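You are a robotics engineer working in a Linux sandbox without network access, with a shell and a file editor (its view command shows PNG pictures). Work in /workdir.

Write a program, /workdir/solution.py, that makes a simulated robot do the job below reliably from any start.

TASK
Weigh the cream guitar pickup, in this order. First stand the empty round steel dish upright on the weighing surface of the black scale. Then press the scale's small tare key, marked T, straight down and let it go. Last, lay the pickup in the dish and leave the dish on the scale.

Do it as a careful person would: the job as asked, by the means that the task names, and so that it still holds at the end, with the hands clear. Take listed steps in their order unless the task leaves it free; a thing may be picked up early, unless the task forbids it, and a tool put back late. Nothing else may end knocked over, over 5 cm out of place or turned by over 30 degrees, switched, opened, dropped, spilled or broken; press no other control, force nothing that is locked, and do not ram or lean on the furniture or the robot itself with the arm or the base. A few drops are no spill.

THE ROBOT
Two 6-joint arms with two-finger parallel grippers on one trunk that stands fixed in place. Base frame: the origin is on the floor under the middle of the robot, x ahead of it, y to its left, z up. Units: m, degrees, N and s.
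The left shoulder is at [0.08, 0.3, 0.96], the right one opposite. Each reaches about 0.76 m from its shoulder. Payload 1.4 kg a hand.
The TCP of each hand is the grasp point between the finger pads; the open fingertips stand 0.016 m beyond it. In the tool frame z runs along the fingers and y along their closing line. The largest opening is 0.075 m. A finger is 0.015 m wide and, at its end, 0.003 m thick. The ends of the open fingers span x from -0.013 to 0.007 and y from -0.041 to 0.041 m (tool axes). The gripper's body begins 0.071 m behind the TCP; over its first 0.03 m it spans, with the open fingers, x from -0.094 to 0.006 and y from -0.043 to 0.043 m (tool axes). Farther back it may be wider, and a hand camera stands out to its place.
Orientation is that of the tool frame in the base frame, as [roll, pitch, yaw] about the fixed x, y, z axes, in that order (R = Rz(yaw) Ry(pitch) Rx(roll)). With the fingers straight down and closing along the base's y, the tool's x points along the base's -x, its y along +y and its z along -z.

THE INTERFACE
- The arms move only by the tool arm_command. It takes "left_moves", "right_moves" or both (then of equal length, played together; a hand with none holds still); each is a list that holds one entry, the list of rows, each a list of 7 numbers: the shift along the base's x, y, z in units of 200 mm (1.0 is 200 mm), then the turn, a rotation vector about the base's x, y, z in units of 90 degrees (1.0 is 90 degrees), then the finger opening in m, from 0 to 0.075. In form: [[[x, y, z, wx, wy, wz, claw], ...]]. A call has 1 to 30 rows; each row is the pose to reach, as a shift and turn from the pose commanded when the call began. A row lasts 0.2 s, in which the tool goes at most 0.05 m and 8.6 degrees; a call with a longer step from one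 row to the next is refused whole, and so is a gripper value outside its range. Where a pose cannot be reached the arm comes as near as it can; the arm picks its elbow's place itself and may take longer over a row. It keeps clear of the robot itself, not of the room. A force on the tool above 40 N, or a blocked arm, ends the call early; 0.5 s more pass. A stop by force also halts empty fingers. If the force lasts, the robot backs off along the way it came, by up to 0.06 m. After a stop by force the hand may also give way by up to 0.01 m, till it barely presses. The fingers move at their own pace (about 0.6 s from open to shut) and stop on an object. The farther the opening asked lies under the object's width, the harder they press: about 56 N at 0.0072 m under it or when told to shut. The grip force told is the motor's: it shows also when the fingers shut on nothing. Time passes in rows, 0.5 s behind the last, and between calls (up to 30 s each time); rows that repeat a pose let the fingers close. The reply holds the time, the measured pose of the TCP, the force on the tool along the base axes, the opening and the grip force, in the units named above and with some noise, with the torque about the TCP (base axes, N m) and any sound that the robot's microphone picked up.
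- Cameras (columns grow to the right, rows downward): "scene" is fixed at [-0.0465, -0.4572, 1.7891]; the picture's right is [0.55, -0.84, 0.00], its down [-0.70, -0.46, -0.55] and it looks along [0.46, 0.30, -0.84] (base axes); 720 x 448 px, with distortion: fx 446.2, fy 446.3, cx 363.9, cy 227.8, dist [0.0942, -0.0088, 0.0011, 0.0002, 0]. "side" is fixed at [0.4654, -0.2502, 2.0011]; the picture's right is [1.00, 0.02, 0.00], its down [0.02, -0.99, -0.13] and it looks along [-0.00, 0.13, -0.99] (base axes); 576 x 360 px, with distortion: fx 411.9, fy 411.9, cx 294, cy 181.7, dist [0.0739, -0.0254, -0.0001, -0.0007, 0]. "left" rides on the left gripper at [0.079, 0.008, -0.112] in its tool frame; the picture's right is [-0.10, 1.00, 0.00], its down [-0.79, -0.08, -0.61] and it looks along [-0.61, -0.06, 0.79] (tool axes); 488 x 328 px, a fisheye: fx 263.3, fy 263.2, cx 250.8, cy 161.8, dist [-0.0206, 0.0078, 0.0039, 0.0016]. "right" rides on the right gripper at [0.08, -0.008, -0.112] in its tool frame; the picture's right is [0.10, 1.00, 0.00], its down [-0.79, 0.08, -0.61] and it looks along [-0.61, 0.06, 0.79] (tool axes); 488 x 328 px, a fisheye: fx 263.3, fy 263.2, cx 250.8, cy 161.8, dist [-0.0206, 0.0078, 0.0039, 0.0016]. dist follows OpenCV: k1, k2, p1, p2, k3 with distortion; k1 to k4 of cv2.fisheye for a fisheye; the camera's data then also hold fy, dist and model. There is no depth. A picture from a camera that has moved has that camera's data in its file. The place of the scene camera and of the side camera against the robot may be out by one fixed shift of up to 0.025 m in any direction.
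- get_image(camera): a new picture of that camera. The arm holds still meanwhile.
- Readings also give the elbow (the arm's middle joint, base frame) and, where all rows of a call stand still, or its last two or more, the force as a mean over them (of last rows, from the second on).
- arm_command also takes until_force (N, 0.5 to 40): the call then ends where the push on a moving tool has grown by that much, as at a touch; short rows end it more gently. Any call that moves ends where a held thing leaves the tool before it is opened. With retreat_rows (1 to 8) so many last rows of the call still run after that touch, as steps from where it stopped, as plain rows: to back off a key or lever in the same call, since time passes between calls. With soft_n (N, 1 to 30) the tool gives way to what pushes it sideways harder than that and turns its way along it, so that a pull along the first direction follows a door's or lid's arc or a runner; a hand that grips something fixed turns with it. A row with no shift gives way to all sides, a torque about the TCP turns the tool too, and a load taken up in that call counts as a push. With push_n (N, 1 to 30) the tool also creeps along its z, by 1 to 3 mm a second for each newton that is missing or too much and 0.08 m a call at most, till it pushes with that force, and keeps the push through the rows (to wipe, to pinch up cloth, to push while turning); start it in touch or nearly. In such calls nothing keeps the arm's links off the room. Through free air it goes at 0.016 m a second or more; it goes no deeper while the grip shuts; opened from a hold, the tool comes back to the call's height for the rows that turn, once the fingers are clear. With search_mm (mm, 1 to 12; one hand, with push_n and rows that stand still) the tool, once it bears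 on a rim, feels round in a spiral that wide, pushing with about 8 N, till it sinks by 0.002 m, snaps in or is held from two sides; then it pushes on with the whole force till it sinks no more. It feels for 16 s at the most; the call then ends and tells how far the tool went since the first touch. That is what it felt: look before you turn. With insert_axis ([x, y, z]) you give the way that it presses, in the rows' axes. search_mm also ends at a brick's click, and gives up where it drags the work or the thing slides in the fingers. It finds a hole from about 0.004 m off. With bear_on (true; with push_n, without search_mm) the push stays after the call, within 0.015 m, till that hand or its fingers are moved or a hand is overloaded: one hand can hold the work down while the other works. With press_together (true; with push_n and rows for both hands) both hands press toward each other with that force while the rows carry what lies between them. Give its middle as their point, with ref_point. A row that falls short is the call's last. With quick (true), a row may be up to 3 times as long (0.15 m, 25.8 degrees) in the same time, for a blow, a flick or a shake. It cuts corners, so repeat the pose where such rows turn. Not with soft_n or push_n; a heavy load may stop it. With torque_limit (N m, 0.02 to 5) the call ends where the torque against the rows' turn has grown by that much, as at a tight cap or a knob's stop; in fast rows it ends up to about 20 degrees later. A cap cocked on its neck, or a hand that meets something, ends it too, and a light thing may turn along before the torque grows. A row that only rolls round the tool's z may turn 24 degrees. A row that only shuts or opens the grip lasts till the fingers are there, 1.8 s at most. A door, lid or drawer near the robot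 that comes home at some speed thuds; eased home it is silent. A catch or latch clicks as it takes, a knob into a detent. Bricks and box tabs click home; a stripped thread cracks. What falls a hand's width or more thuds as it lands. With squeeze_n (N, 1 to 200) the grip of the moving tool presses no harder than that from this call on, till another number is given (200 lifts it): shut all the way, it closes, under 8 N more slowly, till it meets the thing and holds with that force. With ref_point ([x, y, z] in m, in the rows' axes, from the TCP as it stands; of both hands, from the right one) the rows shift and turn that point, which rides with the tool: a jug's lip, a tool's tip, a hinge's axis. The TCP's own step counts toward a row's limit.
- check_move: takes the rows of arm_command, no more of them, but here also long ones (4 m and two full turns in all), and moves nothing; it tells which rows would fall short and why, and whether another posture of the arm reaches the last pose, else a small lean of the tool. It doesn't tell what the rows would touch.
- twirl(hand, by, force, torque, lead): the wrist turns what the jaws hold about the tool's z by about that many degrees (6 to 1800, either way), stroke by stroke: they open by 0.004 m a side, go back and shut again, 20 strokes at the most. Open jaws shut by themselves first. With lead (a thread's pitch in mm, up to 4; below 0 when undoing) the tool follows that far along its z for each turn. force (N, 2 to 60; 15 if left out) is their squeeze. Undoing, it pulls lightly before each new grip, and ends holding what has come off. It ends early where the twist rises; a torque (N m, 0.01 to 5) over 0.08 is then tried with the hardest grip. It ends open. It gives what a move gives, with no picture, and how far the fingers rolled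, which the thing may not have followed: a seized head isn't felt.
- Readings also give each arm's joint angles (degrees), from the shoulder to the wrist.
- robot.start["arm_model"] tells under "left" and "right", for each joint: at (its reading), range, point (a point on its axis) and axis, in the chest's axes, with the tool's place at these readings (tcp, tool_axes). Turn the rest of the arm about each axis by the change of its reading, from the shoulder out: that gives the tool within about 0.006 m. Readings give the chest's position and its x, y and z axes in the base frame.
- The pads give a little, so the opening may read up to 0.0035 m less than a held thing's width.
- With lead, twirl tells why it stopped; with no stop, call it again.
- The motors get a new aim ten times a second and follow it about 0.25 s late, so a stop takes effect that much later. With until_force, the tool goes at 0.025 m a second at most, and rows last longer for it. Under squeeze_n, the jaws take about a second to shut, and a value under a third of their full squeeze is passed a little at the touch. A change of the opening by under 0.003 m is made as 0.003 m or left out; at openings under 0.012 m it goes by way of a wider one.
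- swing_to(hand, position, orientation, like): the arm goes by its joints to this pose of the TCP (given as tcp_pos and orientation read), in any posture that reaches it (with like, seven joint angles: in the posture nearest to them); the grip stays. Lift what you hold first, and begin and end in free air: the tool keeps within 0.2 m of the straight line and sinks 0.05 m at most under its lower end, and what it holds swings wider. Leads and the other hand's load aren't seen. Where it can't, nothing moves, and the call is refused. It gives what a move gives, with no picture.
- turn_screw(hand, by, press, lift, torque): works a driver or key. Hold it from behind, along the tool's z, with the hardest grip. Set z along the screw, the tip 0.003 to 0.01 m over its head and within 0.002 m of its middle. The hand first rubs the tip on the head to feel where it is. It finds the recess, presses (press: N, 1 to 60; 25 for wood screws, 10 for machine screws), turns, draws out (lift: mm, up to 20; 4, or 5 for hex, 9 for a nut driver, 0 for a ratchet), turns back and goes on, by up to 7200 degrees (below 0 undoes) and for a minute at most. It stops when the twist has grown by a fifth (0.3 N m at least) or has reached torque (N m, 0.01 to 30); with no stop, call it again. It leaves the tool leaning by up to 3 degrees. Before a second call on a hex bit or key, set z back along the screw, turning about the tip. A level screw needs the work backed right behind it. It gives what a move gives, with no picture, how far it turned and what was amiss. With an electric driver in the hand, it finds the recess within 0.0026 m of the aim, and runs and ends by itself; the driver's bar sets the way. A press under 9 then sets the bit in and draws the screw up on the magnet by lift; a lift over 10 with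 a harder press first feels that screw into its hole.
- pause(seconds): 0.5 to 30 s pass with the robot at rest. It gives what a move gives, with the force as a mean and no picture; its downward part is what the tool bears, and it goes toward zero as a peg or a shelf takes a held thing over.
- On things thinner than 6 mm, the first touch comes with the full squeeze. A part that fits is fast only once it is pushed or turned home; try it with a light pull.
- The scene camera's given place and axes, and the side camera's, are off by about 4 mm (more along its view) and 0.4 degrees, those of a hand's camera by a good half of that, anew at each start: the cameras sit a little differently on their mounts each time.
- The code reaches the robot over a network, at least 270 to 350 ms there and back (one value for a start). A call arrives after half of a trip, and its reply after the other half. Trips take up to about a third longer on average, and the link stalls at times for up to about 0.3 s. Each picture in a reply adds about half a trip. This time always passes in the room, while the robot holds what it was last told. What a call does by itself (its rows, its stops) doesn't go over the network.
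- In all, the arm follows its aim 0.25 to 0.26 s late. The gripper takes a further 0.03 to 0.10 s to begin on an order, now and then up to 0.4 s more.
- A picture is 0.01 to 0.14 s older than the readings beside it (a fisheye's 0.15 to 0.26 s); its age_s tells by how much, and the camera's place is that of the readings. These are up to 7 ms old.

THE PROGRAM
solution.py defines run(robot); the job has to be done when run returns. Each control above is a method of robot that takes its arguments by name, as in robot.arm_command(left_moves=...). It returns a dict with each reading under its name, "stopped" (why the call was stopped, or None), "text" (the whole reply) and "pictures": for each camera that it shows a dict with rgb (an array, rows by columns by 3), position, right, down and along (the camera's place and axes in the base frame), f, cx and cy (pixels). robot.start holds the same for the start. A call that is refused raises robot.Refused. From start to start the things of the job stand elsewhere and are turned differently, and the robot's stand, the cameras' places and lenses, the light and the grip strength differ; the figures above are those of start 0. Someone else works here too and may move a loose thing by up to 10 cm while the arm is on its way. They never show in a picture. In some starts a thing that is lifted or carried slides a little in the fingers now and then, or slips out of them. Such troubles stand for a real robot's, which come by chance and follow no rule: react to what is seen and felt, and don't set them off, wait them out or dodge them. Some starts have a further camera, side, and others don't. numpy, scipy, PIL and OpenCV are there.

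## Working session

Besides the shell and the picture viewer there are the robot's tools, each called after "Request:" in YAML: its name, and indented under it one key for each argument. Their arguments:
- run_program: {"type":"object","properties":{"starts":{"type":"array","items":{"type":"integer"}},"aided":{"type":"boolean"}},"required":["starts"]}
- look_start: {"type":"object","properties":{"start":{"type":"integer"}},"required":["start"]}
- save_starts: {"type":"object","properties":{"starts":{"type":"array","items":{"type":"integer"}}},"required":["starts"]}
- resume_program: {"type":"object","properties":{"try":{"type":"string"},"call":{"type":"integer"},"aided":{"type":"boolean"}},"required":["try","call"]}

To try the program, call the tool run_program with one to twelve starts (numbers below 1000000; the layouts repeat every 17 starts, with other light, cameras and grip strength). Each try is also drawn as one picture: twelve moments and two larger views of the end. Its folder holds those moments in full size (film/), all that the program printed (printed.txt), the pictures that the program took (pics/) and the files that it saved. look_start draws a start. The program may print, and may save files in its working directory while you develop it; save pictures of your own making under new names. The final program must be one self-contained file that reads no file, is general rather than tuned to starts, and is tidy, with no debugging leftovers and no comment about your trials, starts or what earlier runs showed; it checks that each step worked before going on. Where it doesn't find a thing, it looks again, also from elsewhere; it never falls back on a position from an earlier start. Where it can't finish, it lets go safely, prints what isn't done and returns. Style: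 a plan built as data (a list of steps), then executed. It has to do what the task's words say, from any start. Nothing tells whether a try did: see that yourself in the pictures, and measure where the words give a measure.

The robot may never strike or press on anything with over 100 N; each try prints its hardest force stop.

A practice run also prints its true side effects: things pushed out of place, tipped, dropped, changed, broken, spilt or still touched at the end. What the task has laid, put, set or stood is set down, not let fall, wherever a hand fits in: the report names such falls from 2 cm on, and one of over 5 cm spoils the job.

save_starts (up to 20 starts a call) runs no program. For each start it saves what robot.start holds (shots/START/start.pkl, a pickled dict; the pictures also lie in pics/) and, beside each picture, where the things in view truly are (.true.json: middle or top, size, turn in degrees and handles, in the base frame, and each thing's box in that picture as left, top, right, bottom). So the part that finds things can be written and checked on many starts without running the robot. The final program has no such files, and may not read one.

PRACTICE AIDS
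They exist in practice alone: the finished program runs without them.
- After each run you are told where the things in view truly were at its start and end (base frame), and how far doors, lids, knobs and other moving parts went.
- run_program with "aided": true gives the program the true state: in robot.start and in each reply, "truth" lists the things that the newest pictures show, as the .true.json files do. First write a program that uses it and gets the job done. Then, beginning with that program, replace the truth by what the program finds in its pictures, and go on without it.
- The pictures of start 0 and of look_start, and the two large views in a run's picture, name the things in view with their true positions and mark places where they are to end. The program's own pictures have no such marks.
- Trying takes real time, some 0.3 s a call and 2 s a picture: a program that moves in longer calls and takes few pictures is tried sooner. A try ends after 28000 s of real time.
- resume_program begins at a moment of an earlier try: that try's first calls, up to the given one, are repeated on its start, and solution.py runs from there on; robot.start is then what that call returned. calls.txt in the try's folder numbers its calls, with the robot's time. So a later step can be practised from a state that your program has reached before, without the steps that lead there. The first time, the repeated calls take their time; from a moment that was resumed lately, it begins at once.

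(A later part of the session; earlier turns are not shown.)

```bash
cd /workdir/dev; cat p5_room.py p6_eyes.py
```

```text
# ---------------------------------------------------------------- the bench and what stands on it

DISH_POINTS = np.vstack([ring(*circle, 16) for circle in (DISH_RIM, DISH_FLOOR, DISH_FOOT)])
PICKUP_POINTS = np.vstack([lattice([np.linspace(-1, 1, 5) * PICKUP_HALF[0], np.array([-1, 1]) * PICKUP_HALF[1],
                                    (0, PICKUP_HEIGHT)]), lattice([(-PICKUP_TABS, PICKUP_TABS), (0,), (0,)])])
SCALE_POINTS = lattice([np.array([-1, 1]) * half for half in SCALE_HALF] + [(0,)])


def scale_distance(points):
    return box_distance(points, np.append(SCALE_HALF, SCALE_HEIGHT))


def dish_distance(points):
    """Distance from the dish's wall."""
    section = np.stack([np.hypot(points[..., 0], points[..., 1]), points[..., 2]], -1) - DISH_FLOOR
    wall = DISH_WALL - DISH_FLOOR
    nearest = np.clip(section @ wall / (wall @ wall), 0, 1)[..., None] * wall
    return np.linalg.norm(section - nearest, axis=-1)


def pickup_distance(points):
    return box_distance(points, np.append(PICKUP_HALF, PICKUP_HEIGHT))


# mark: the point to look at; play: how far its pose may be off, as a shift and a rotation vector, at a second look
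Thing = namedtuple("Thing", "finder least_score points distance mark play")
THINGS = {
    "scale": Thing(SCALE, 0.6, SCALE_POINTS, scale_distance, 0.6 * DISPLAY_MIDDLE, None),
    "dish": Thing(DISH, 0.36, DISH_POINTS, dish_distance, np.zeros(3), np.array([0.004, 0.004, 0.004, 3, 3, 0])),
    "pickup": Thing(PICKUP, 0.7, PICKUP_POINTS, pickup_distance, np.zeros(3), np.array([0.004, 0.004, 0.002, 0, 0, 3])),
}


class Room:
    """Where the things are believed to be. What lies behind them is unknown, so the hand keeps out of there."""

    def __init__(self):
        self.bench = BENCH_HEIGHT
        self.poses = {}
        self.seen = set()  # the things that a picture has shown since they were last disturbed
        self.depth = NEAR_DEPTH  # how far ahead the bench is known to be free

    def put(self, name, pose):
        """Record a thing that a picture shows."""
        self.poses[name] = pose
        self.seen.add(name)
        if name != "scale" and pose.p[2] < self.bench + SCALE_HEIGHT / 2:
            self.depth = max(self.depth, pose.carry(THINGS[name].points)[:, 0].max())

    def in_dish(self, point):
        return "dish" in self.poses and flat_distance(point, self.poses["dish"].p) < DISH_FLOOR[0]

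    def support(self, name, point):
        """The height at which a thing would stand at this place."""
        if name == "pickup" and self.in_dish(point):
            return self.poses["dish"].p[2] + DISH_INSIDE
        on_scale = "scale" in self.poses and box_distance(self.poses["scale"].local(point), SCALE_HALF) < 0
        return self.bench + SCALE_HEIGHT * on_scale

    def room_ahead(self, points):
        room = self.depth - points[..., 0]
        if "scale" in self.poses:
            room = np.maximum(room, -box_distance(self.poses["scale"].local(points), SCALE_HALF + 0.02))
        return room

    def crowding(self, points, margins, ignore):
        """0 where all points keep their margins, 1 where one touches something."""
        distances = [THINGS[name].distance(pose.local(points))
                     for name, pose in self.poses.items() if name not in ignore]
        distances += [points[..., 2] - self.bench, self.room_ahead(points) + margins]
        return np.maximum(1 - np.min(distances, axis=0) / margins, 0).max(-1)


# ---------------------------------------------------------------- choosing poses

def leaning(tilt=0.0, side=0.0, roll=0.0):
    """Fingers down, rolled about themselves, then leant sideways and tilted toward +x."""
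    return turn(Y_AXIS, -tilt) @ turn(X_AXIS, side) @ turn(UP, roll) @ FINGERS_DOWN


def tip_at(point, R):
    """Tool poses with the fingertips at a point."""
    return Pose(point - apply(R, FINGERTIP), R)


def raised(poses, height):
    """Poses drawn back, half upward and half along the fingers, till they are that much higher."""
    way = UP - poses.R[..., 2]
    return poses.shifted(way * height / way[..., 2:])


class Planner:
    """Picks tool poses from candidates. A strain of 0 is comfortable; from 1 on a pose is impossible."""

    def __init__(self, arm, room):
        self.arm, self.room = arm, room

    def strain(self, poses, opening, margin, ignore=(), load=None):
        """How near poses come to the arm's limits or to things; load is the points of a held thing."""
        joints, spare = self.arm.solve(poses)
        strain = np.maximum(1 - spare / 5, 0)
        able = strain < 1
        hand = hand_points(opening) if load is None else np.vstack([hand_points(opening), load])
        wrist = self.arm.chain.forward(joints[able] * [1, 1, 1, 1, 1, 0]).carry(lattice(WRIST))
        margins = margin + 0.04 * np.linalg.norm(np.vstack([hand, lattice(WRIST)]), axis=-1)
        points = np.concatenate([poses.take(able).carry(hand), wrist], axis=-2)
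        strain[able] = np.hypot(strain[able], self.room.crowding(points, margins, ignore))
        return strain

    def approach_strain(self, poses, *args):
        """The worst strain on the way down to poses."""
        strain = self.strain(poses, *args)
        for share in (1, 0.6, 0.3):
            able = strain < 1
            strain[able] = np.maximum(strain[able], self.strain(raised(poses.take(able), share * HOVER), *args))
        return strain

    @staticmethod
    def cost(strain, dislike=0.0):
        return np.where(strain < 0.8, 8 * strain ** 2 + dislike, np.inf)

    @staticmethod
    def best(poses, costs):
        return poses.take(costs.argmin()), costs.min()

    @staticmethod
    def feasible(choice, what):
        """The pose of a (pose, cost) pair, if it can be taken at all."""
        if np.isinf(choice[1]):
            raise Trouble(f"there is no way to {what}")
        return choice[0]

    def facing(self, point):
        return turn(UP, self.arm.chain.bearing(point))

    def travel(self, goal, ignore=(), load=None):
        """Go to a pose by the joints, arched as much as is needed to stay clear."""
        arm = self.arm
        start, end = arm.aim - arm.trim, arm.solve(goal)[0]
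        direct = arm.calibration.tool(start + SHARES * (end - start), arm.calibration.state)
        arches = np.array([0, 0.02, 0.04, 0.07])
        ways = [raised(direct, arch * np.sin(np.pi * SHARES)) for arch in arches]
        strains = [np.mean(self.strain(way, arm.opening, 0.025, ignore, load) ** 4) ** 0.25 for way in ways]
        step, trim = (0.025, np.zeros(6)) if load is None else (0.015, arm.trim)
        arm.follow(ways[np.argmin(strains + arches)], step, trim)

    def waiting_pose(self):
        return Pose(WAITING_PLACE, self.facing(WAITING_PLACE) @ leaning(15))

    def viewpoint(self, target, roll):
        """A pose, rolled about as asked, from which the target shows clear of the fingers."""
        tilt, side, rolls, distance, short = grid(range(0, 50, 5), (-20, -10, 0, 10, 20),
                                                  roll + np.arange(-45, 46, 15), (0.23, 0.26), (0, 0.05, 0.12))
        facing, mount = self.facing(target), self.arm.calibration.given_mount
        R = facing @ leaning(tilt, side, rolls)
        sight = mount.R @ unit([0, -0.33, 1])
        poses = Pose(target - short[:, None] * facing[:, 0] - apply(R, mount.p + distance[:, None] * sight), R)
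        dislike = 3 * (1 + apply(R, sight)[:, 2]) + np.abs(rolls - roll) / 60 + np.abs(side) / 100 + short * 30
        costs = self.cost(self.strain(poses, WIDE_OPEN, 0.03), dislike)
        return self.feasible(self.best(poses, costs), "look there")

    def dish_hand(self, dish, hold):
        """The best tool pose for the dish to be at a pose with this hold, turned any way and tipped a bit; its cost."""
        yaw, tip = grid(range(-90, 91, 10), (0, 4, 8, 12))
        tipped = Pose(hold.p, turn(Y_AXIS, -tip) @ hold.R)
        poses = dish @ standing(0, 0, 0, self.arm.chain.bearing(dish.p) - dish.yaw + yaw) @ tipped
        strain = self.approach_strain(poses, GRIPS["dish"].opening, 0.006, ["dish"])
        return self.best(poses, self.cost(strain, np.abs(yaw) / 90 + (tip / 6) ** 2))

    def dish_grasp(self, dish, goal):
        """A pinch of the dish's wall that serves both where it stands and where it is to go; its cost."""
        wall = np.array([-DISH_WALL[0], 0, DISH_WALL[1]]) + 0.007 * leaning(DISH_FLARE)[:, 2]
        choices = []
        for roll, lean in zip(*grid((-90, 90), (10, 20, 28, 35, 42))):
            hold = Pose(wall, turn(Y_AXIS, -DISH_FLARE) @ turn(UP, roll) @ leaning(lean))
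            (grasp, here), (_, there) = self.dish_hand(dish, hold), self.dish_hand(goal, hold)
            choices.append((grasp, here + there + abs(lean - 20) / 40))
        return min(choices, key=lambda choice: choice[1])

    def key_hand(self, key):
        """The best tool pose that sets the tip of the shut fingers on the key; its cost."""
        tilt, roll = grid(range(14, 45, 3), range(-45, 46, 15))
        poses = tip_at(key, self.facing(key) @ turn(UP, roll) @ leaning(tilt))
        strain = self.approach_strain(poses, 0, 0.008, ["scale"])
        return self.best(poses, self.cost(strain, tilt / 20 + np.abs(roll) / 60))

    def pickup_hand(self, dish, hold):
        """The best tool pose for the pickup to lie in the dish with this hold; its cost."""
        ahead, aside, yaw, tip = grid((-0.012, -0.006, 0, 0.006), (-0.008, 0, 0.008), range(-90, 91, 15),
                                      (-3, 0, 3, 6, 9))
        facing = self.facing(dish.p)
        lift = DISH_INSIDE + PICKUP_TABS * np.abs(np.sin(np.radians(tip)))
        poses = Pose(dish.p + np.stack([ahead, aside, lift], -1) @ facing.T,
                     facing @ turn(UP, yaw) @ turn(Y_AXIS, -tip)) @ hold
        strain = self.approach_strain(poses, 2 * PICKUP_HALF[1] + GRIPS["pickup"].release, 0.004, ["pickup"])
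        dislike = np.hypot(ahead, aside) / 0.015 + np.abs(yaw) / 120 + np.abs(tip) / 6
        return self.best(poses, self.cost(strain, dislike))

    def pickup_grasp(self, pickup, dish):
        """A grip across the pickup that serves both where it lies and in the dish; its cost."""
        opening = GRIPS["pickup"].opening
        flip, skew, cant = grid((0, 180), (-14, -7, 0, 7, 14), (-10, -5, 0, 5, 10))
        lift = UP * (opening / 2 * np.abs(np.sin(np.radians(cant))))[:, None]
        choices = []
        for lean, back in zip(*grid((10, 20, 28, 34, 40, 44), (0, 0.007, 0.014))):
            hold = tip_at(np.array([-back, 0, PICKUP_GRIP_HEIGHT]), leaning(lean))
            poses = pickup @ Pose(lift, turn(UP, flip + skew) @ turn(X_AXIS, cant)) @ hold
            dislike = (skew / 10) ** 2 + (cant / 6) ** 2 + back / 0.015 + abs(lean - 20) / 30
            grasp, here = self.best(poses, self.cost(self.approach_strain(poses, opening, 0.002, ["pickup"]), dislike))
            choices.append((grasp, here if np.isinf(here) else here + self.pickup_hand(dish, hold)[1]))
        return min(choices, key=lambda choice: choice[1])

    def pickup_slide(self, pickup):
        """The opening, and the first and last tool pose, to slide the pickup by its top to the bench's front."""
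        tilt, yaw, back = grid(range(22, 48, 4), range(-40, 41, 10), (0, 0.004, 0.008))
        facing = self.facing(pickup.p)
        poses = tip_at(pickup.at(UP * PICKUP_HEIGHT) - back[:, None] * facing[:, 0],
                       facing @ turn(UP, yaw) @ leaning(tilt))
        across = np.abs(poses.R[:, :, 1] @ pickup.R[:, 1])
        costs = self.cost(self.approach_strain(poses, 0.04, 0.006, ["pickup"]), across + tilt / 40 + back / 0.008)
        first = self.feasible(self.best(poses, costs), "reach the pickup")
        opening = 0.02 / max(across[costs.argmin()], 0.5)

        corners = self.room.poses["scale"].carry(SCALE_POINTS)
        place = np.array([corners[:, 0].min() + 0.06, min(pickup.p[1], corners[:, 1].min() - 0.1), pickup.p[2]])
        yaws = pickup.yaw + np.arange(-80, 81, 10)
        poses = standing(*place, yaws) @ pickup.inverse() @ first
        askew = np.abs(wrapped(yaws - self.arm.chain.bearing(place), 180))
        costs = self.cost(self.approach_strain(poses, opening, 0.012, ["pickup"]), askew / 30)
        return opening, first, self.feasible(self.best(poses, costs), "slide the pickup")


# ---------------------------------------------------------------- finding things

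class Eyes:
    """Finds things with the cameras and keeps the room's record of them."""

    def __init__(self, robot, arm, room, planner):
        self.robot, self.arm, self.room, self.planner = robot, arm, room, planner
        self.fixed_views = {name: View(picture) for name, picture in robot.start["pictures"].items()
                            if name in FIXED_CAMERAS}
        self.scale_seen = False  # in the newest view
        self.shows_weight = None  # on the display in the newest view; None where it could not be read
        arm.calibration.learn_mount(View(robot.start["pictures"][HAND]), arm.gap)

    def picture(self, camera):
        return self.robot.get_image(camera=camera)["pictures"][camera]

    def view(self):
        """What the hand's camera shows past the fingers."""
        view = View(self.picture(HAND), self.arm.camera)
        for part in hand_parts(self.arm.gap):
            view.hide(self.arm.pose.carry(part))
        return view

    def look(self):
        """A view that also improves the calibration if it shows the scale."""
        self.arm.calibration.forget(Calibration.SLACK, 0)
        view = self.view()
        self.scale_seen, self.shows_weight = False, None
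        if "scale" in self.room.poses:
            self.sight_scale(view, self.room.poses["scale"].at(DISPLAY_MIDDLE), 0.03)
        return view

    def sight_scale(self, view, middle, half):
        """Measure the scale if its display lies within a square of the view, toward the robot."""
        calibration, room, past = self.arm.calibration, self.room, copy.deepcopy(view)
        if "dish" in room.poses:
            past.hide(room.poses["dish"].carry(DISH_POINTS))
        hits = [hit for pattern in (SCALE, LADEN_SCALE) for hit in pattern.find(past, middle, half, room.bench)
                if hit[0] > THINGS["scale"].least_score and abs(hit[1].yaw) < 90]
        for _, guess in sorted(hits, key=lambda hit: -hit[0])[:2]:
            if calibration.learn_scale(past, self.arm.joints, guess):
                scale = calibration.scale(calibration.state)
                room.bench, view.pose = scale.p[2], self.arm.camera
                room.put("scale", scale)
                self.scale_seen, self.shows_weight = True, display_shows_weight(view, scale)
                return

    def spot(self, name, view, near, half):
        """The pose of a thing if the view shows it within a square round a point, else None."""
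        thing, room = THINGS[name], self.room
        if name == "scale":
            if not self.scale_seen:
                self.sight_scale(view, near, half + 0.03)
            return room.poses["scale"] if self.scale_seen else None
        levels = {room.support(name, point) for point in area(near, half, half / 3, 0).reshape(-1, 3)}
        hits = [hit for z in levels for hit in thing.finder.find(view, near, half, z)
                if room.support(name, hit[1].p) == z]
        score, pose = max(hits, key=lambda hit: hit[0], default=(0, None))
        if score < thing.least_score:
            return None
        room.put(name, pose)
        return pose

    def measure(self, name, view, expected):
        """The exact pose of a thing that should be at about the expected one."""
        thing = THINGS[name]

        def poses(rows):
            return expected @ offset(rows * thing.play)

        row, score = maximise(lambda rows: thing.finder.score(view, poses(rows)) - 0.002 * (rows * rows).sum(-1),
                              np.zeros(6), np.ones(6), rounds=14, tries=200)
        if score < 0.9 * thing.least_score:
            self.room.seen.discard(name)
            raise Trouble(f"the {name} is not where it was")
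        return poses(row)

    def suggestions(self, name):
        """Places that the fixed cameras suggest; those that they agree on come first."""
        thing = THINGS[name]
        hits = [(score / thing.least_score, pose.at(thing.mark)) for view in self.fixed_views.values()
                for score, pose in thing.finder.find(view, BENCH_MIDDLE, BENCH_HALF[1], self.room.bench)
                if box_distance(pose.p - BENCH_MIDDLE, BENCH_HALF) < 0]
        rated = [(sum(other ** 4 for other, at in hits if flat_distance(at, place) < 0.06), place)
                 for _, place in hits]
        places = []
        for _, place in sorted(rated, key=lambda pair: -pair[0]):
            if all(flat_distance(place, earlier) > 0.06 for earlier in places):
                places.append(place)
        return places[:3]

    def places(self, name):
        """Where to look for a thing: where it was, where the fixed cameras suggest, then all over the bench."""
        if name in self.room.poses:
            yield self.room.poses[name].at(THINGS[name].mark)
        else:
            yield from self.suggestions(name)[:1]
        self.planner.travel(self.planner.waiting_pose())
        self.fixed_views = {camera: View(self.picture(camera)) for camera in self.fixed_views}
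        yield from self.suggestions(name)
        for y in np.linspace(-0.75, 0.75, 5) * BENCH_HALF[1]:
            yield BENCH_MIDDLE + y * Y_AXIS

    def look_at(self, place, roll=0):
        self.arm.opening = WIDE_OPEN
        self.planner.travel(self.planner.viewpoint(np.append(place[:2], self.room.support("pickup", place)), roll))
        return self.look()

    def locate(self, name):
        """Find a thing and measure it from a good viewpoint."""
        self.room.seen.discard(name)
        for place in self.places(name):
            for _ in range(3):
                pose = self.spot(name, self.look_at(place), place, 0.13)
                if pose is None:
                    break
                aimed, place = place, pose.at(THINGS[name].mark)
                if flat_distance(aimed, place) < 0.05:
                    return pose
        self.room.seen.discard(name)
        raise Trouble(f"the {name} is nowhere to be seen")
```

```bash
cd /workdir/dev; cat p7_steps.py; cat debug.py ed.py lib.py
```

```text
# ---------------------------------------------------------------- the job

Load = namedtuple("Load", "name hold origin")  # hold: the tool's pose on the thing; origin: where it gripped


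class Job:
    """The steps of the job, the checks that they are done, and the handling that they share."""

    EASY_GRASP = 4  # a pickup whose grasp costs more is first slid to a better place

    def __init__(self, robot):
        self.arm, self.room = Arm(robot), Room()
        self.planner = Planner(self.arm, self.room)
        self.eyes = Eyes(robot, self.arm, self.room, self.planner)
        self.load = None
        self.calibrated = self.tared = False

    def approach(self, name, pose, opening):
        """Go to just above a pose at a thing, by way of another look; returns the pose as that corrects it."""
        self.arm.opening = opening
        self.planner.travel(raised(pose, HOVER))
        expected = self.room.poses[name]
        self.room.poses[name] = self.eyes.measure(name, self.eyes.look(), expected)
        pose = self.room.poses[name] @ expected.inverse() @ pose
        self.arm.settle(raised(pose, 0.022))
        self.room.seen.discard(name)
        return pose

    def holding(self):
        grip = GRIPS[self.load.name]
        return grip.least_gap < self.arm.gap < grip.most_gap

    def check_grip(self):
        if not self.holding():
            raise Trouble(f"the fingers do not hold the {self.load.name}")

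    def take(self, name, grasp):
        """Grip a thing with this tool pose and lift it."""
        arm, room = self.arm, self.room
        grasp = self.approach(name, grasp, GRIPS[name].opening)
        if arm.settle(grasp, tries=2) > 0.006:
            raise Trouble(f"the fingers do not get round the {name}")
        self.load = Load(name, room.poses[name].inverse() @ arm.pose, arm.pose)
        arm.grip(0.0)
        self.check_grip()
        arm.settle(raised(arm.pose, max(room.bench + CARRY - room.poses[name].p[2], 0.02)), 0.004)
        self.check_grip()

    def set_down(self, rest):
        """Lower the load till its support bears it, with the tool at about this pose, and let go."""
        arm = self.arm
        arm.settle(raised(rest, 0.012), 0.003)
        self.check_grip()
        arm.move(rest.shifted(-UP * 0.004), 0.003, np.zeros(6))
        for _ in range(5):
            if not arm.lower(0.004):
                break
        self.let_go()

    def let_go(self):
        arm, (name, hold, _) = self.arm, self.load
        arm.relax()
        arm.grip(min(arm.gap + GRIPS[name].release, WIDE_OPEN))
        self.room.poses[name], self.load = arm.pose @ hold.inverse(), None
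        self.back_off()

    def back_off(self):
        self.arm.relax()
        self.arm.move(raised(self.arm.goal, HOVER))

    def recover(self):
        """After a trouble: put back what the hand still holds, and get the fingers clear."""
        if self.load is None:
            if self.arm.pose.p[2] < self.room.bench + 0.08:
                self.back_off()
        elif self.holding():
            self.arm.move(raised(self.load.origin, HOVER))
            self.set_down(self.load.origin)
        else:
            self.let_go()

    def dish_hold(self):
        """Measure how the dish hangs in the fingers; the dish's x is taken to point away from them."""
        self.check_grip()
        tool = self.arm.pose
        hold = self.eyes.measure("dish", self.eyes.view(), tool @ self.load.hold.inverse()).inverse() @ tool
        self.load = self.load._replace(hold=standing(0, 0, 0, angle_about(UP, -hold.p, X_AXIS)) @ hold)
        return self.load.hold

    def slide_pickup(self):
        """Set the fingertips on the pickup and draw it to where it can be gripped."""
        opening, first, last = self.planner.pickup_slide(self.room.poses["pickup"])
        first = self.approach("pickup", first, opening)
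        self.arm.settle(raised(first, 0.008))
        self.arm.move(first.shifted(-UP * SLIDE_PRESS), 0.005)
        self.arm.move(last.shifted(-UP * SLIDE_PRESS), 0.008)
        self.back_off()
        self.room.poses["pickup"] = last @ first.inverse() @ self.room.poses["pickup"]

    def survey(self):
        """Find the scale, calibrate the arm on it from three sides, and find the pickup, which is in the way."""
        arm = self.arm
        arm.move(arm.goal.shifted(UP * max(BENCH_HEIGHT + 0.095 - arm.goal.p[2], 0)), 0.025)
        self.planner.travel(self.planner.waiting_pose())
        scale = self.eyes.locate("scale")
        for roll in (-70, 70):
            self.eyes.look_at(scale.at(THINGS["scale"].mark), roll)
        self.eyes.locate("pickup")
        self.calibrated = True

    def move_dish(self):
        arm, planner = self.arm, self.planner
        dish = self.eyes.locate("dish")
        if self.dish_on_scale():
            return
        self.tared = self.tared and self.pickup_in_dish()
        pan = self.room.poses["scale"].at(PAN_MIDDLE)
        goal = standing(*pan - DISH_SETBACK * planner.facing(pan)[:, 0], 0)
        self.take("dish", planner.feasible(planner.dish_grasp(dish, goal), "take the dish"))
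        hold = self.dish_hold()
        above = planner.feasible(planner.dish_hand(goal, hold), "set the dish down").shifted(UP * (CARRY - SCALE_HEIGHT))
        arm.follow(between(arm.goal @ hold.inverse(), above @ hold.inverse()) @ hold, 0.015)
        arm.settle(above, 0.004)
        self.set_down(planner.feasible(planner.dish_hand(goal, self.dish_hold()), "set the dish down"))
        self.eyes.locate("dish")

    def press_key(self):
        arm, room, planner, eyes = self.arm, self.room, self.planner, self.eyes
        eyes.locate("scale")
        press = planner.feasible(planner.key_hand(room.poses["scale"].at(KEY_TOP)), "reach the key")
        arm.opening = 0.0
        planner.travel(raised(press, HOVER))
        arm.settle(press.shifted(UP * 0.025))
        eyes.look()
        if not eyes.scale_seen:
            raise Trouble("the scale is not where it was")
        press = tip_at(room.poses["scale"].at(KEY_TOP), press.R)
        arm.settle(press.shifted(UP * 0.015))
        arm.settle(press.shifted(UP * 0.007))
        for _ in range(8):
            arm.lower(0.004)
            clicked = "click" in arm.reading["text"]
            if clicked:
                break
        arm.move(press.shifted(UP * 0.025))
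        eyes.locate("scale")
        self.tared = clicked if eyes.shows_weight is None else not eyes.shows_weight

    def move_pickup(self):
        planner, room = self.planner, self.room
        for slides_left in (2, 1, 0):
            pickup = self.eyes.locate("pickup")
            if self.pickup_in_dish():
                return
            choice = planner.pickup_grasp(pickup, room.poses["dish"])
            if choice[1] < self.EASY_GRASP or not slides_left:
                break
            self.slide_pickup()
        self.take("pickup", planner.feasible(choice, "take the pickup"))
        hold = self.load.hold
        if hold.R[0, 2] < 0:
            hold = standing(0, 0, 0, 180) @ hold
        rest = planner.feasible(planner.pickup_hand(room.poses["dish"], hold), "lay the pickup down")
        planner.travel(raised(rest, HOVER), ["pickup"], hold.inverse().carry(PICKUP_POINTS))
        self.arm.settle(raised(rest, HOVER), 0.004)
        expected = room.poses["dish"]
        self.set_down(rest.shifted(self.eyes.measure("dish", self.eyes.view(), expected).p - expected.p))
        self.eyes.locate("dish")
        self.eyes.locate("pickup")

    def withdraw(self):
        self.planner.travel(self.planner.waiting_pose())

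    def surveyed(self):
        return self.calibrated

    def dish_on_scale(self):
        poses = self.room.poses
        return "dish" in self.room.seen and flat_distance(poses["dish"].p, poses["scale"].at(PAN_MIDDLE)) < 0.02

    def scale_tared(self):
        return self.tared

    def pickup_in_dish(self):
        return "pickup" in self.room.seen and self.room.in_dish(self.room.poses["pickup"].p)

    def hand_clear(self):
        return flat_distance(self.arm.pose.p, WAITING_PLACE) < 0.04


Step = namedtuple("Step", "name act done tries")
PLAN = [
    Step("find the scale and the pickup", Job.survey, Job.surveyed, 3),
    Step("stand the dish on the scale", Job.move_dish, Job.dish_on_scale, 8),
    Step("press the tare key", Job.press_key, Job.scale_tared, 5),
    Step("lay the pickup in the dish", Job.move_pickup, Job.pickup_in_dish, 8),
    Step("take the hand away", Job.withdraw, Job.hand_clear, 3),
]


def attempt(job, name, *actions):
    """Carry out actions one after another; tells whether that went without trouble."""
    try:
        for action in actions:
            action(job)
        return True
    except Trouble as trouble:
        print(f"Trying to {name}: {trouble}.")
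        return False


def run(robot):
    """Always work on the first step that is not done, so that one which has come undone is done again."""
    job = Job(robot)
    tries = dict.fromkeys(PLAN, 0)
    while left := [step for step in PLAN if not step.done(job)]:
        step = left[0]
        if tries[step] == step.tries:
            attempt(job, "get clear", Job.recover, Job.withdraw)
            print("Not done:", "; ".join(step.name for step in PLAN if not step.done(job)))
            return
        tries[step] += 1
        if not attempt(job, step.name, step.act):
            attempt(job, "get clear", Job.recover)
    print("Done: the pickup lies in the dish on the tared scale.")


# ======== development logging (not part of the final program)
import functools, pickle as _pickle, traceback as _tb, time as _time
_LOG, _REC = open("dbg.txt", "w"), []
np.set_printoptions(linewidth=220, suppress=True, precision=1)
_TRUTH, _CMD = {}, []
def _say(*a):
    print(*a, file=_LOG, flush=True)
def _mm(v):
    return np.round(np.asarray(v) * 1e3, 1)
class _Robot:
    def __init__(self, robot):
        self._r, self.start, self.Refused, self.n = robot, robot.start, robot.Refused, 0
        self._truth(robot.start)
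    def _truth(self, reply):
        for o in reply.get("truth") or []:
            _TRUTH[o["name"]] = o
    def __getattr__(self, name):
        def call(**kw):
            self.n += 1
            reply = getattr(self._r, name)(**kw)
            self._truth(reply)
            return reply
        return call
def _wrap(cls, name, after):
    f = getattr(cls, name, None)
    if f is None: return
    @functools.wraps(f)
    def g(self, *a, **k):
        out = f(self, *a, **k)
        after(self, out, *a, **k)
        return out
    setattr(cls, name, g)
def _cmd(arm, out, rows, **k):
    r = arm.reading
    _CMD.append(dict(n=arm.robot.n, rows=np.array(rows), k=k, read=tuple(arm.read_pose), joints=r["right_joint angles"], F=r["right_ft_force"], T=r["right_ft_torque"], gap=r["right_finger_gap"], stopped=r["stopped"], t=r["time"]))
    extra = [l for l in r["text"].split("\n") if not l.startswith(("left_", "right_", "right joints", "left joints", "chest", "time", "truth")) and l.strip()]
    _say(f"  #{arm.robot.n} t{r['time']:.0f} n{len(rows)} g{_mm(arm.goal.p)} e{_mm(arm.pose.p - arm.goal.p)} a{apart(arm.pose, arm.goal)[1]:.1f} F{np.array(r['right_ft_force'])} gap {r['right_finger_gap']*1e3:.1f}/{r['right_grasp_force']:.0f}", k or "", r["stopped"] or "", " ".join(extra)[:200])
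def _settle(arm, out, goal, *a, **k):
    _say(f" settle {out*1e3:.1f} trim {arm.trim} q {arm.joints}")
_NAMES = {"dish": "steel parts dish", "pickup": "cream humbucker pickup", "scale": "bench scale"}
def _err(name, pose, room):
    t, pan = _TRUTH.get(_NAMES[name]), _TRUTH.get("bench scale pan")
    if t is None or pan is None or "scale" not in room.poses: return ""
    mid = pose.at(UP * {"dish": .021, "pickup": .009, "scale": .009}[name])
    return f"ERR {_mm(room.poses['scale'].local(mid) - PAN_MIDDLE + pan['top'] - t['centre'])} yaw {wrapped(pose.yaw - room.poses['scale'].yaw - t.get('yaw', 0), 180):.1f} true tilt {t.get('tilt')}"
def _look(eyes, view, *a, **k):
    c = eyes.arm.calibration
    _say(f"LOOK #{eyes.robot.n} scale_seen {eyes.scale_seen} weight {eyes.shows_weight} q {c.state[:6]} scale {_mm(c.state[12:15])} {c.state[15]:.1f} slack {_mm(c.state[16:19])}")
    _REC.pop(); _view(eyes, view)
def _view(eyes, view):
    c = eyes.arm.calibration
    _REC.append(dict(n=eyes.robot.n, picture=eyes._last, joints=eyes.arm.joints, state=c.state.copy(), camera=tuple(view.pose), tool=tuple(eyes.arm.pose), gap=eyes.arm.gap, truth=copy.deepcopy(_TRUTH), things={k: tuple(v) for k, v in eyes.room.poses.items()}))
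def _picture(eyes, out, camera):
    eyes._last = out
def _spot(eyes, pose, name, view, *a, **k):
    if pose is None: return _say(f"SPOT {name} None")
    _say(f"SPOT {name} {_mm(pose.p)} {pose.yaw:.1f} score {float(THINGS[name].finder.score(view, pose)):.2f}", _err(name, pose, eyes.room))
def _near(eyes, out, name, view, pose):
    _say(f"MEASURE #{eyes.robot.n} {name} score {float(THINGS[name].finder.score(view, out)):.2f} {_mm(out.p)} tilt {out.tilt:.1f} vs expected {_mm(out.p - pose.p)} {to_rotvec(out.R @ pose.R.T)}", _err(name, out, eyes.room))
_wrap(Arm, "command", _cmd); _wrap(Arm, "settle", _settle)
_wrap(Eyes, "picture", _picture); _wrap(Eyes, "look", _look); _wrap(Eyes, "spot", _spot); _wrap(Eyes, "measure", _near); _wrap(Eyes, "view", _view)
_wrap(Planner, "pickup_grasp", lambda p, out, *a, **k: _say(f"GRASP cost {out[1]:.1f}"))
def _enter(name):
    f = getattr(Job, name)
    @functools.wraps(f)
    def g(self, *a, **k):
        _say(f"== {name}")
        try:
            out = f(self, *a, **k)
        except Trouble as e:
            _say(f"== {name} TROUBLE {e}"); raise
        if isinstance(out, (bool, np.bool_)): _say(f"== {name} -> {out}")
        return out
    setattr(Job, name, g)
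for _n in "approach take set_down let_go recover slide_pickup survey move_dish press_key move_pickup withdraw".split():
    _enter(_n)
PLAN = [s._replace(act=getattr(Job, s.act.__name__)) for s in PLAN]
_run = run
def run(robot):
    try:
        _run(_Robot(robot))
    except Exception:
        _say(_tb.format_exc()); print("CRASH", _tb.format_exc()[-300:])
    finally:
        _pickle.dump(_REC, open("looks.pkl", "wb"))
        _pickle.dump((_CMD, {k: v for k, v in robot.start.items() if k != "pictures"}), open("cmds.pkl", "wb"))
def sub(f,*pairs):
    s=open(f).read()
    for a,b in pairs:
        assert s.count(a)==1,(f,a,s.count(a))
        s=s.replace(a,b)
    open(f,'w').write(s)
def cut(f,a,b,new):
    s=open(f).read(); i=s.index(a); j=s.index(b,i) if b else len(s)
    open(f,'w').write(s[:i]+new+s[j:])
import pickle,sys,os,glob,time
HERE=os.path.dirname(os.path.abspath(__file__))
exec(''.join(open(f'{HERE}/{f}').read() for f in ('p1_head.py','p2_vision.py','p3_calibration.py','p4_arm.py','p5_room.py','p6_eyes.py')))
from sheet import sheet
np.set_printoptions(linewidth=220,suppress=True,precision=2)
def looks(run):
    d=glob.glob(f'/workdir/runs/{run}')[0]
    return pickle.load(open(d+'/looks.pkl','rb'))
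def view_of(L,hide=True):
    v=View(L['picture'],Pose(*L['camera']))
    if hide:
        for part in hand_parts(L['gap']): v.hide(Pose(*L['tool']).carry(part))
    return v
def true_pose(L,name):
    t=L['truth'].get({'dish':'steel parts dish','pickup':'cream humbucker pickup'}[name]); pan=L['truth'].get('bench scale pan')
    if t is None or 'scale' not in L['things']: return None
    return standing(*Pose(*L['things']['scale']).at(np.array(t['centre'])+PAN_MIDDLE-pan['top']-UP*{'dish':.021,'pickup':.009}[name]),t['yaw']+Pose(*L['things']['scale']).yaw)
def show(L,k=1.,dots=True):
    im=cv2.resize(L['picture']['rgb'][...,::-1],None,fx=k,fy=k,interpolation=cv2.INTER_CUBIC); v=view_of(L)
    if dots:
        for name,p in L['things'].items():
            pts=THINGS[name].points if name!='scale' else np.vstack([OUTLINE_EDGES.points[::3],KEY_TOP])
            for u in v.project(Pose(*p).carry(pts)):
                if np.abs(u).max()<2000: cv2.circle(im,tuple(((u+.5)*k).astype(int).tolist()),1,(0,255,0),-1)
    cv2.putText(im,f"#{L['n']}",(5,15),0,.5,(0,255,255),1); return im
if __name__=='__main__':
    Ls=looks(sys.argv[1]); ns=[int(a) for a in sys.argv[4:]]
    sheet([show(L,float(sys.argv[3])) for L in Ls if not ns or L['n'] in ns],'/workdir/view/s.png',int(sys.argv[2]))
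```

```bash
cd /workdir/dev; cat t_sight.py t_plan.py t_stiff.py; ls /workdir/runs; sed -n 1,400p /workdir/runs/011_start6/dbg.txt | cut -c1-200 | sed -n '/move_pickup/,$p'
```

```text
from lib import *
import types,kin
run=sys.argv[1]; Ls=looks(run)
_,start=pickle.load(open(glob.glob(f'/workdir/runs/{run}')[0]+'/cmds.pkl','rb'))
ims=[]
for L in Ls:
    if L['n'] not in map(int,sys.argv[2:]): continue
    v=view_of(L); sc=Pose(*L['things']['scale']); v.hide(Pose(*L['things']['dish']).carry(DISH_POINTS))
    for p in (SCALE,LADEN_SCALE):
        print(L['n'],float(p.score(v,sc)),[(round(float(s),2),((h.p-sc.p)*1e3).round(0),round(float(h.yaw))) for s,h in p.find(v,sc.at(DISPLAY_MIDDLE),.03,sc.p[2])])
    im=show(L,1.6); im[cv2.resize(v.free,im.shape[1::-1])<.5]//=2; ims.append(im)
sheet(ims,'/workdir/view/s.png',2)
import time,sys,os,pickle,types
exec(''.join(open(f).read() for f in ('p1_head.py','p2_vision.py','p3_calibration.py','p4_arm.py','p5_room.py')))
import kin
np.set_printoptions(linewidth=220,suppress=True,precision=0)
def desc(pl,pose):
    q,sp=pl.arm.solve(pose); z=pl.facing(pose.p).T@pose.R[:,2]
    return f'f{np.degrees(np.arctan2(z[0],-z[2])):3.0f} s{np.degrees(np.arcsin(z[1])):3.0f} r{q[5]:4.0f} sp{sp:2.0f}'
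def pick(pl,pk,goal):
    g,c=pl.pickup_grasp(pk,goal); line=f' | pick c{c:.1f} '
    if c<np.inf:
        hold=pk.inverse()@g
        if hold.R[0,2]<0: hold=standing(0,0,0,180)@hold
        p2,c2=pl.pickup_hand(goal,hold); line+=f'{desc(pl,g)} {hold.p*1e3} -> {desc(pl,p2)} c{c2:.1f}'
    return c,line
for s in range(17):
    d,T=kin.load(s); arm=Arm(types.SimpleNamespace(start=d)); room=Room(); pl=Planner(arm,room)
    pan=np.array(T['bench scale pan']['top']); room.put('scale',standing(pan[0]-.018,pan[1],.9,0))
    lows=[pl.viewpoint(room.poses['scale'].at(DISPLAY_MIDDLE/2),r).carry(hand_points(.075))[:,2].min() for r in (0,-70,70)]
    room.put('dish',standing(*T['steel parts dish']['centre'][:2],.9,0)); P=T['cream humbucker pickup']; room.put('pickup',standing(*P['centre'][:2],.9,P['yaw']))
    lows+=[pl.viewpoint(room.poses[n].p,0).carry(hand_points(.075))[:,2].min() for n in ('dish','pickup')]
    goal=standing(pan[0],pan[1],.918,0); t0=time.time(); aim=goal.shifted(-DISH_SETBACK*pl.facing(pan)[:,0])
    g,c=pl.dish_grasp(room.poses['dish'],aim); 
    dish=room.poses['dish']; hold=dish.inverse()@g; hold=standing(0,0,0,angle_about(UP,-hold.p,X_AXIS))@hold
    p2,c2=pl.dish_hand(aim,hold)
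    line=f'{s:2d} dish c{c:.1f} {desc(pl,g)} -> {desc(pl,p2)}'
    room.put('dish',goal)
    k,c=pl.key_hand(room.poses['scale'].at(KEY_TOP)); line+=f' | key {desc(pl,k)}'
    pk=room.poses['pickup']; c,l=pick(pl,pk,goal); line+=l
    line+=f' low {min(lows)*1e3-900:.0f} {time.time()-t0:.1f}s'
    if c>3:
        try:
            o,a,b=pl.pickup_slide(pk); p2=b@a.inverse()@pk; room.put('pickup',p2)
            line+=f'\n      slide {o*1e3:.0f} {desc(pl,a)} -> {desc(pl,b)} {p2.p*1e3} turn {wrapped(p2.yaw-pk.yaw):.0f}'+pick(pl,p2,goal)[1]
        except Trouble as e: line+=f'\n      {e}'
    print(line,flush=True)
from lib import *
for run in sys.argv[1:]:
    C,start=pickle.load(open(glob.glob(f'/workdir/runs/{run}')[0]+'/cmds.pkl','rb'))
    ch=Chain(start); E=[];T=[];D=[];G=[];prev=None
    for c in C:
        pose=Pose(*c['read']); q=ch.inverse(pose)[0]; aim=c['rows'][-1]
        links=ch.links(q)
        tau=[apply(l.R,a)@(np.cross(pose.p-l.at(o),c['F'])+c['T']) for l,o,a in zip(links,ch.points,ch.axes)]
        E.append(q-aim);T.append(tau);D.append(aim-(c['rows'][-2] if len(c['rows'])>1 else prev if prev is not None else aim)); prev=aim; G.append(c['gap'])
    E,T,D,G=map(np.array,(E,T,D,G))
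    print(run,'deg/Nm',np.array([np.polyfit(T[:,i],E[:,i],1)[0] for i in range(6)]),'corr',np.array([np.corrcoef(T[:,i],E[:,i])[0,1] for i in range(6)]))
    free=(G>.038)|(G<.001)
    print('   lag +',np.array([np.median(E[free&(D[:,i]>.3),i]) for i in range(6)]),' lag -',np.array([np.median(E[free&(D[:,i]<-.3),i]) for i in range(6)]), 'sd',np.array([1.48*np.median(np.abs(E[free&(D[:,i]<-.3),i]-np.median(E[free&(D[:,i]<-.3),i]))) for i in range(6)]))
002_start0
003_start1
003_start16
003_start4
003_start7
006_start7
007_start12
007_start27
007_start4
008_start6
009_start6
010_start12
010_start14
010_start16
010_start4
011_start14
011_start16
011_start6
== move_pickup
  #58 t128 n9 g[ 607.4 -182.2  998.8] e[-0.9  1.3  3.9] a0.3 F[-5.9 -0.7 -2.6] gap 75.0/0   
LOOK #59 scale_seen False weight None q [-0.2 -0.5  1.   1.6 -2.9 -1.4] scale [581.3  25.4 901.4] 0.1 slack [0. 0. 0.]
SPOT pickup [ 686.9 -153.5  901.4] 80.7 score 0.78 ERR [ 3.2 -2.1  0. ] yaw 0.5 true tilt 0
GRASP cost inf
== slide_pickup
== approach
  #60 t132 n3 g[ 654.5 -161.1  984.1] e[-2.3 -3.8  4.2] a0.2 F[-7.9 -2.3 -2.6] gap 40.0/0   
LOOK #61 scale_seen False weight None q [-0.2 -0.5  1.   1.6 -2.9 -1.4] scale [581.3  25.4 901.4] 0.1 slack [0. 0. 0.]
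MEASURE #61 pickup score 0.80 [ 684.8 -150.5  903.2] tilt 0.0 vs expected [-2.1  3.1  1.8] [ 0.   0.  -0.2] ERR [1.1 0.9 1.8] yaw 0.3 true tilt 0
  #62 t134 n3 g[ 664.  -155.3  958. ] e[-1.  -2.6  9.3] a0.9 F[-1.4 -0.8  1.3] gap 40.0/0   
  #63 t136 n1 g[ 664.  -155.3  958. ] e[ 0.4  0.1 -3.7] a0.4 F[-8.6 -2.  -2.5] gap 40.0/0   
  #64 t137 n1 g[ 664.  -155.3  958. ] e[ 1.3  0.4 -4.9] a0.3 F[4.1 1.1 0.9] gap 40.0/0   
  #65 t138 n1 g[ 664.  -155.3  958. ] e[-0.7 -0.8 -6. ] a0.8 F[-2.1 -1.3 -2.2] gap 40.0/0   
  #66 t140 n1 g[ 664.  -155.3  958. ] e[-0.4  0.3 -2.1] a0.5 F[-3.5 -2.  -2.9] gap 40.0/0   
 settle 2.1 trim [ 0.3 -0.2 -0.5  0.3  0.2  0.1] q [13.9 53.3 41.8 37.3 93.5  1.9]
  #67 t142 n2 g[ 669.8 -153.9  944. ] e[-2.1  0.5 12.4] a0.6 F[-8.  -2.5 -1.3] gap 40.0/0   
  #68 t143 n1 g[ 669.8 -153.9  944. ] e[0.8 0.6 6.6] a0.9 F[ 0.1 -0.1  2.1] gap 40.0/0   
  #69 t144 n1 g[ 669.8 -153.9  944. ] e[-0.   1.2 -5. ] a0.1 F[-8.2 -1.8 -0.6] gap 40.0/0   
  #70 t146 n1 g[ 669.8 -153.9  944. ] e[-1.3  0.1 -4. ] a0.5 F[-7.6 -2.4 -1.9] gap 40.0/0   
  #71 t147 n1 g[ 669.8 -153.9  944. ] e[-0.4 -0.1  0.2] a0.2 F[-3.6 -0.5 -0.8] gap 40.0/0   
 settle 0.5 trim [ 0.   1.4 -2.2  1.2  0.  -0.1] q [13.7 54.7 42.1 35.3 93.2  1.8]
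  #72 t150 n6 g[ 673.1 -153.2  916. ] e[13.1  3.3 21.1] a4.0 F[7.6 1.3 3.9] gap 40.0/0   
  #73 t157 n28 g[ 560.3 -151.6  914.6] e[15.   1.3  3.8] a2.2 F[4.  0.2 1. ] gap 39.9/0   
  #74 t160 n9 g[ 522.9 -151.1  914.1] e[9.5 0.4 3.4] a1.4 F[-0.6 -2.6 -0.3] gap 40.0/0   
  #75 t161 n1 g[ 532.4 -150.7  917.6] e[ 0.3 -0.4  0.5] a0.3 F[-3.  -1.4 -0.9] gap 40.0/0   
  #76 t163 n5 g[ 517.3 -135.1  967.6] e[ 0.9 -1.9 -8.2] a1.1 F[-1.7 -1.7 -2.5] gap 40.0/0   
  #77 t168 n15 g[ 500.2 -170.4 1000.7] e[-1.   0.9 -8.6] a1.2 F[-0.3  1.3 -2.1] gap 75.0/0   
LOOK #78 scale_seen True weight False q [-0.3 -0.7  1.1  1.7 -3.  -1.6] scale [580.1  24.8 902.3] 0.3 slack [-0.3  0.5 -0.3]
SPOT pickup [ 646.6 -139.8  902.3] 35.8 score 0.87 ERR [ 2.5 -0.9  0. ] yaw -0.6 true tilt 0
  #79 t172 n4 g[ 591.7 -156.1  989.7] e[-2.9  0.1  3.5] a0.2 F[3.1 2.2 1.6] gap 75.0/0   
LOOK #80 scale_seen False weight None q [-0.3 -0.7  1.1  1.7 -3.  -1.6] scale [580.1  24.8 902.3] 0.3 slack [0. 0. 0.]
SPOT pickup [ 646.8 -141.2  902.3] 36.0 score 0.85 ERR [ 2.8 -2.3  0. ] yaw -0.3 true tilt 0
GRASP cost 1.6
== take
== approach
  #81 t176 n5 g[ 624.4 -157.5  971.3] e[-1.6 -0.2  6.2] a0.2 F[-1.4  0.7  0.7] gap 58.0/0   
LOOK #82 scale_seen False weight None q [-0.3 -0.7  1.1  1.7 -3.  -1.6] scale [580.1  24.8 902.3] 0.3 slack [0. 0. 0.]
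MEASURE #82 pickup score 0.86 [ 643.5 -141.7  904.1] tilt 0.0 vs expected [-3.3 -0.5  1.8] [ 0.  0. -0.] ERR [-0.6 -2.8  1.8] yaw -0.4 true tilt 0
  #83 t178 n3 g[ 630.3 -151.3  945.1] e[ 1.2 -1.9 10.2] a0.7 F[ 0.8 -0.7  2.6] gap 58.0/0   
  #84 t180 n1 g[ 630.3 -151.3  945.1] e[-1.6 -1.3 -5.7] a0.4 F[-3.4 -0.9  0.4] gap 58.0/0   
  #85 t181 n1 g[ 630.3 -151.3  945.1] e[-0.1  1.   0.3] a0.2 F[-6.4 -1.3 -1.6] gap 58.0/0   
 settle 1.0 trim [ 0.3  0.5 -0.1 -0.3  0.1  0.4] q [ 11.5  46.9  54.7  34.8  76.1 -16.7]
  #86 t183 n2 g[ 637.5 -146.1  923.1] e[-0.3  1.1  7.5] a0.7 F[ 0.6 -0.4  1.9] gap 58.0/0   
  #87 t184 n1 g[ 637.5 -146.1  923.1] e[-0.5  0.6 -3.3] a0.2 F[-5.6 -1.8  0.3] gap 58.0/0   
  #88 t186 n1 g[ 637.5 -146.1  923.1] e[ 0.5  0.8 -2.9] a0.4 F[-7.  -1.9 -1.9] gap 58.0/0   
 settle 3.1 trim [ 0.2  1.3 -0.9  0.3  0.2  0.2] q [ 11.9  50.3  54.1  32.4  76.3 -16.5]
  #89 t188 n3 g[ 637.5 -146.1  923.1] e[ 1.1  1.1 -2.7] a0.4 F[0.7 0.7 1.5] gap 35.1/50   
  #90 t190 n4 g[ 626.1 -153.9  958.6] e[ -3.7   1.4 -30.2] a3.7 F[-1.4  0.8 -3.5] gap 35.1/50   
  #91 t191 n1 g[ 626.1 -153.9  958.6] e[ -2.2   1.8 -18.6] a2.5 F[-0.5  0.9 -2.7] gap 35.1/50   
  #92 t193 n1 g[ 626.1 -153.9  958.6] e[-1.  -0.5 -6.3] a1.0 F[-0.6  1.  -2.4] gap 35.1/50   
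  #93 t194 n1 g[ 626.1 -153.9  958.6] e[-0.2 -0.7 -0.1] a0.3 F[ 7.2  1.2 -0.8] gap 35.1/50   
 settle 0.8 trim [-0.1 -1.4 -0.4 -0.8 -0.3 -0.1] q [ 11.3  46.2  52.6  38.2  76.4 -16.8]
  #94 t198 n14 g[566.3   0.5 998.1] e[-2.2 -2.9 16.3] a1.4 F[ 0.5 -0.7  0. ] gap 35.0/49   
  #95 t200 n1 g[566.3   0.5 998.1] e[-2.2 -2.8 16.2] a1.4 F[-0.5 -0.6 -1.2] gap 35.0/50   
  #96 t201 n1 g[566.3   0.5 998.1] e[-0.8 -0.8  8.8] a1.1 F[-1.6 -2.   0.1] gap 35.0/50   
  #97 t203 n1 g[566.3   0.5 998.1] e[ 1.   0.3 -5.1] a0.6 F[-6.7 -4.4 -3.3] gap 35.0/50   
  #98 t204 n1 g[566.3   0.5 998.1] e[ 0.5  0.4 -4.5] a0.6 F[-4.5 -3.3 -4.5] gap 35.0/50   
  #99 t206 n1 g[566.3   0.5 998.1] e[ 1.4  1.  -5.3] a0.4 F[6.3 3.2 1.1] gap 35.0/50   
 settle 5.6 trim [ 0.  -0.8  0.4 -1.6 -0.2  0.1] q [30.9 47.3 43.2 44.1 92.8  1.6]
MEASURE #100 dish score 0.59 [593.5  23.3 918.8] tilt 0.6 vs expected [-1.   6.3  0.8] [-0.1  0.5  0. ] ERR [ 3.6  3.5 -1.5] yaw 29.7 true tilt 0
== set_down
  #101 t208 n4 g[578.3  14.7 960.9] e[-0.5 -2.4  8.5] a0.9 F[-7.7 -4.8 -2.3] gap 35.0/50   
  #102 t210 n1 g[578.3  14.7 960.9] e[-1.5 -0.5 -3.9] a0.3 F[-4.5 -2.9 -1.8] gap 35.0/49   
  #103 t211 n1 g[578.3  14.7 960.9] e[2.4 1.5 1.4] a0.3 F[-6.9 -4.8 -4.2] gap 35.0/50   
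  #104 t212 n1 g[578.3  14.7 960.9] e[ 2.1  1.1 -6.1] a0.3 F[ 4.2  1.8 -0.5] gap 35.0/50   
  #105 t214 n1 g[578.3  14.7 960.9] e[ 0.8  0.9 -5.7] a0.2 F[ 4.4  1.3 -1. ] gap 35.0/50   
 settle 5.8 trim [ 0.2 -0.2 -1.3  0.5  0.1  0.1] q [31.6 51.  45.4 37.7 93.4  2.3]
  #106 t217 n9 g[582.5  17.2 944.9] e[0.7 0.1 9.6] a1.1 F[-3.9 -2.   0.2] gap 35.0/50   
  #107 t219 n2 g[582.5  17.2 940.9] e[ 1.1  0.5 13.4] a1.3 F[1.7 0.9 4.2] gap 35.0/50   
== let_go
  #108 t220 n2 g[583.6  17.7 954.3] e[ 0.5 -0.1  0.7] a0.2 F[6.5 3.2 2.7] gap 35.0/50   
  #109 t222 n3 g[583.6  17.7 954.3] e[ 0.6 -0.3 -1. ] a0.2 F[3.  1.2 2.2] gap 46.1/0   
  #110 t224 n1 g[584.2  17.4 953.2] e[ 0.3  0.1 -0. ] a0.1 F[6.6 4.6 2.1] gap 46.1/0   
  #111 t226 n5 g[ 566.3    6.7 1003.2] e[  1.7  -0.3 -12.7] a1.1 F[ 0.7  0.8 -2.6] gap 46.1/0   
  #112 t228 n2 g[ 539.6  -17.1 1014.1] e[ 0.4  1.9 -6.9] a0.6 F[4.8 3.9 2.5] gap 75.0/0   
LOOK #113 scale_seen True weight None q [-0.3 -0.7  1.2  1.7 -3.  -1.4] scale [580.6  24.2 902.2] 0.2 slack [0.9 0.6 0.3]
SPOT dish [593.9  16.2 920.2] 0.0 score 0.44 ERR [ 2.3 -3.   0. ] yaw 29.8 true tilt 0
  #114 t231 n1 g[ 535.8  -13.9 1016.3] e[  1.3  -0.6 -11.1] a1.1 F[ 0.1  0.3 -2.1] gap 75.0/0   
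LOOK #115 scale_seen True weight None q [-0.3 -0.6  1.1  1.7 -3.1 -1.5] scale [580.5  24.9 902.1] 0.3 slack [ 0.6 -0.7  0.3]
SPOT pickup [595.4  23.5 934.2] 31.4 score 0.81 ERR [4.  1.5 0.1] yaw 0.1 true tilt 0
== withdraw
  #116 t237 n16 g[ 400. -350. 1030.] e[ 1.2 -2.6 -0.8] a0.2 F[4.7 0.2 2.7] gap 75.0/0   
```

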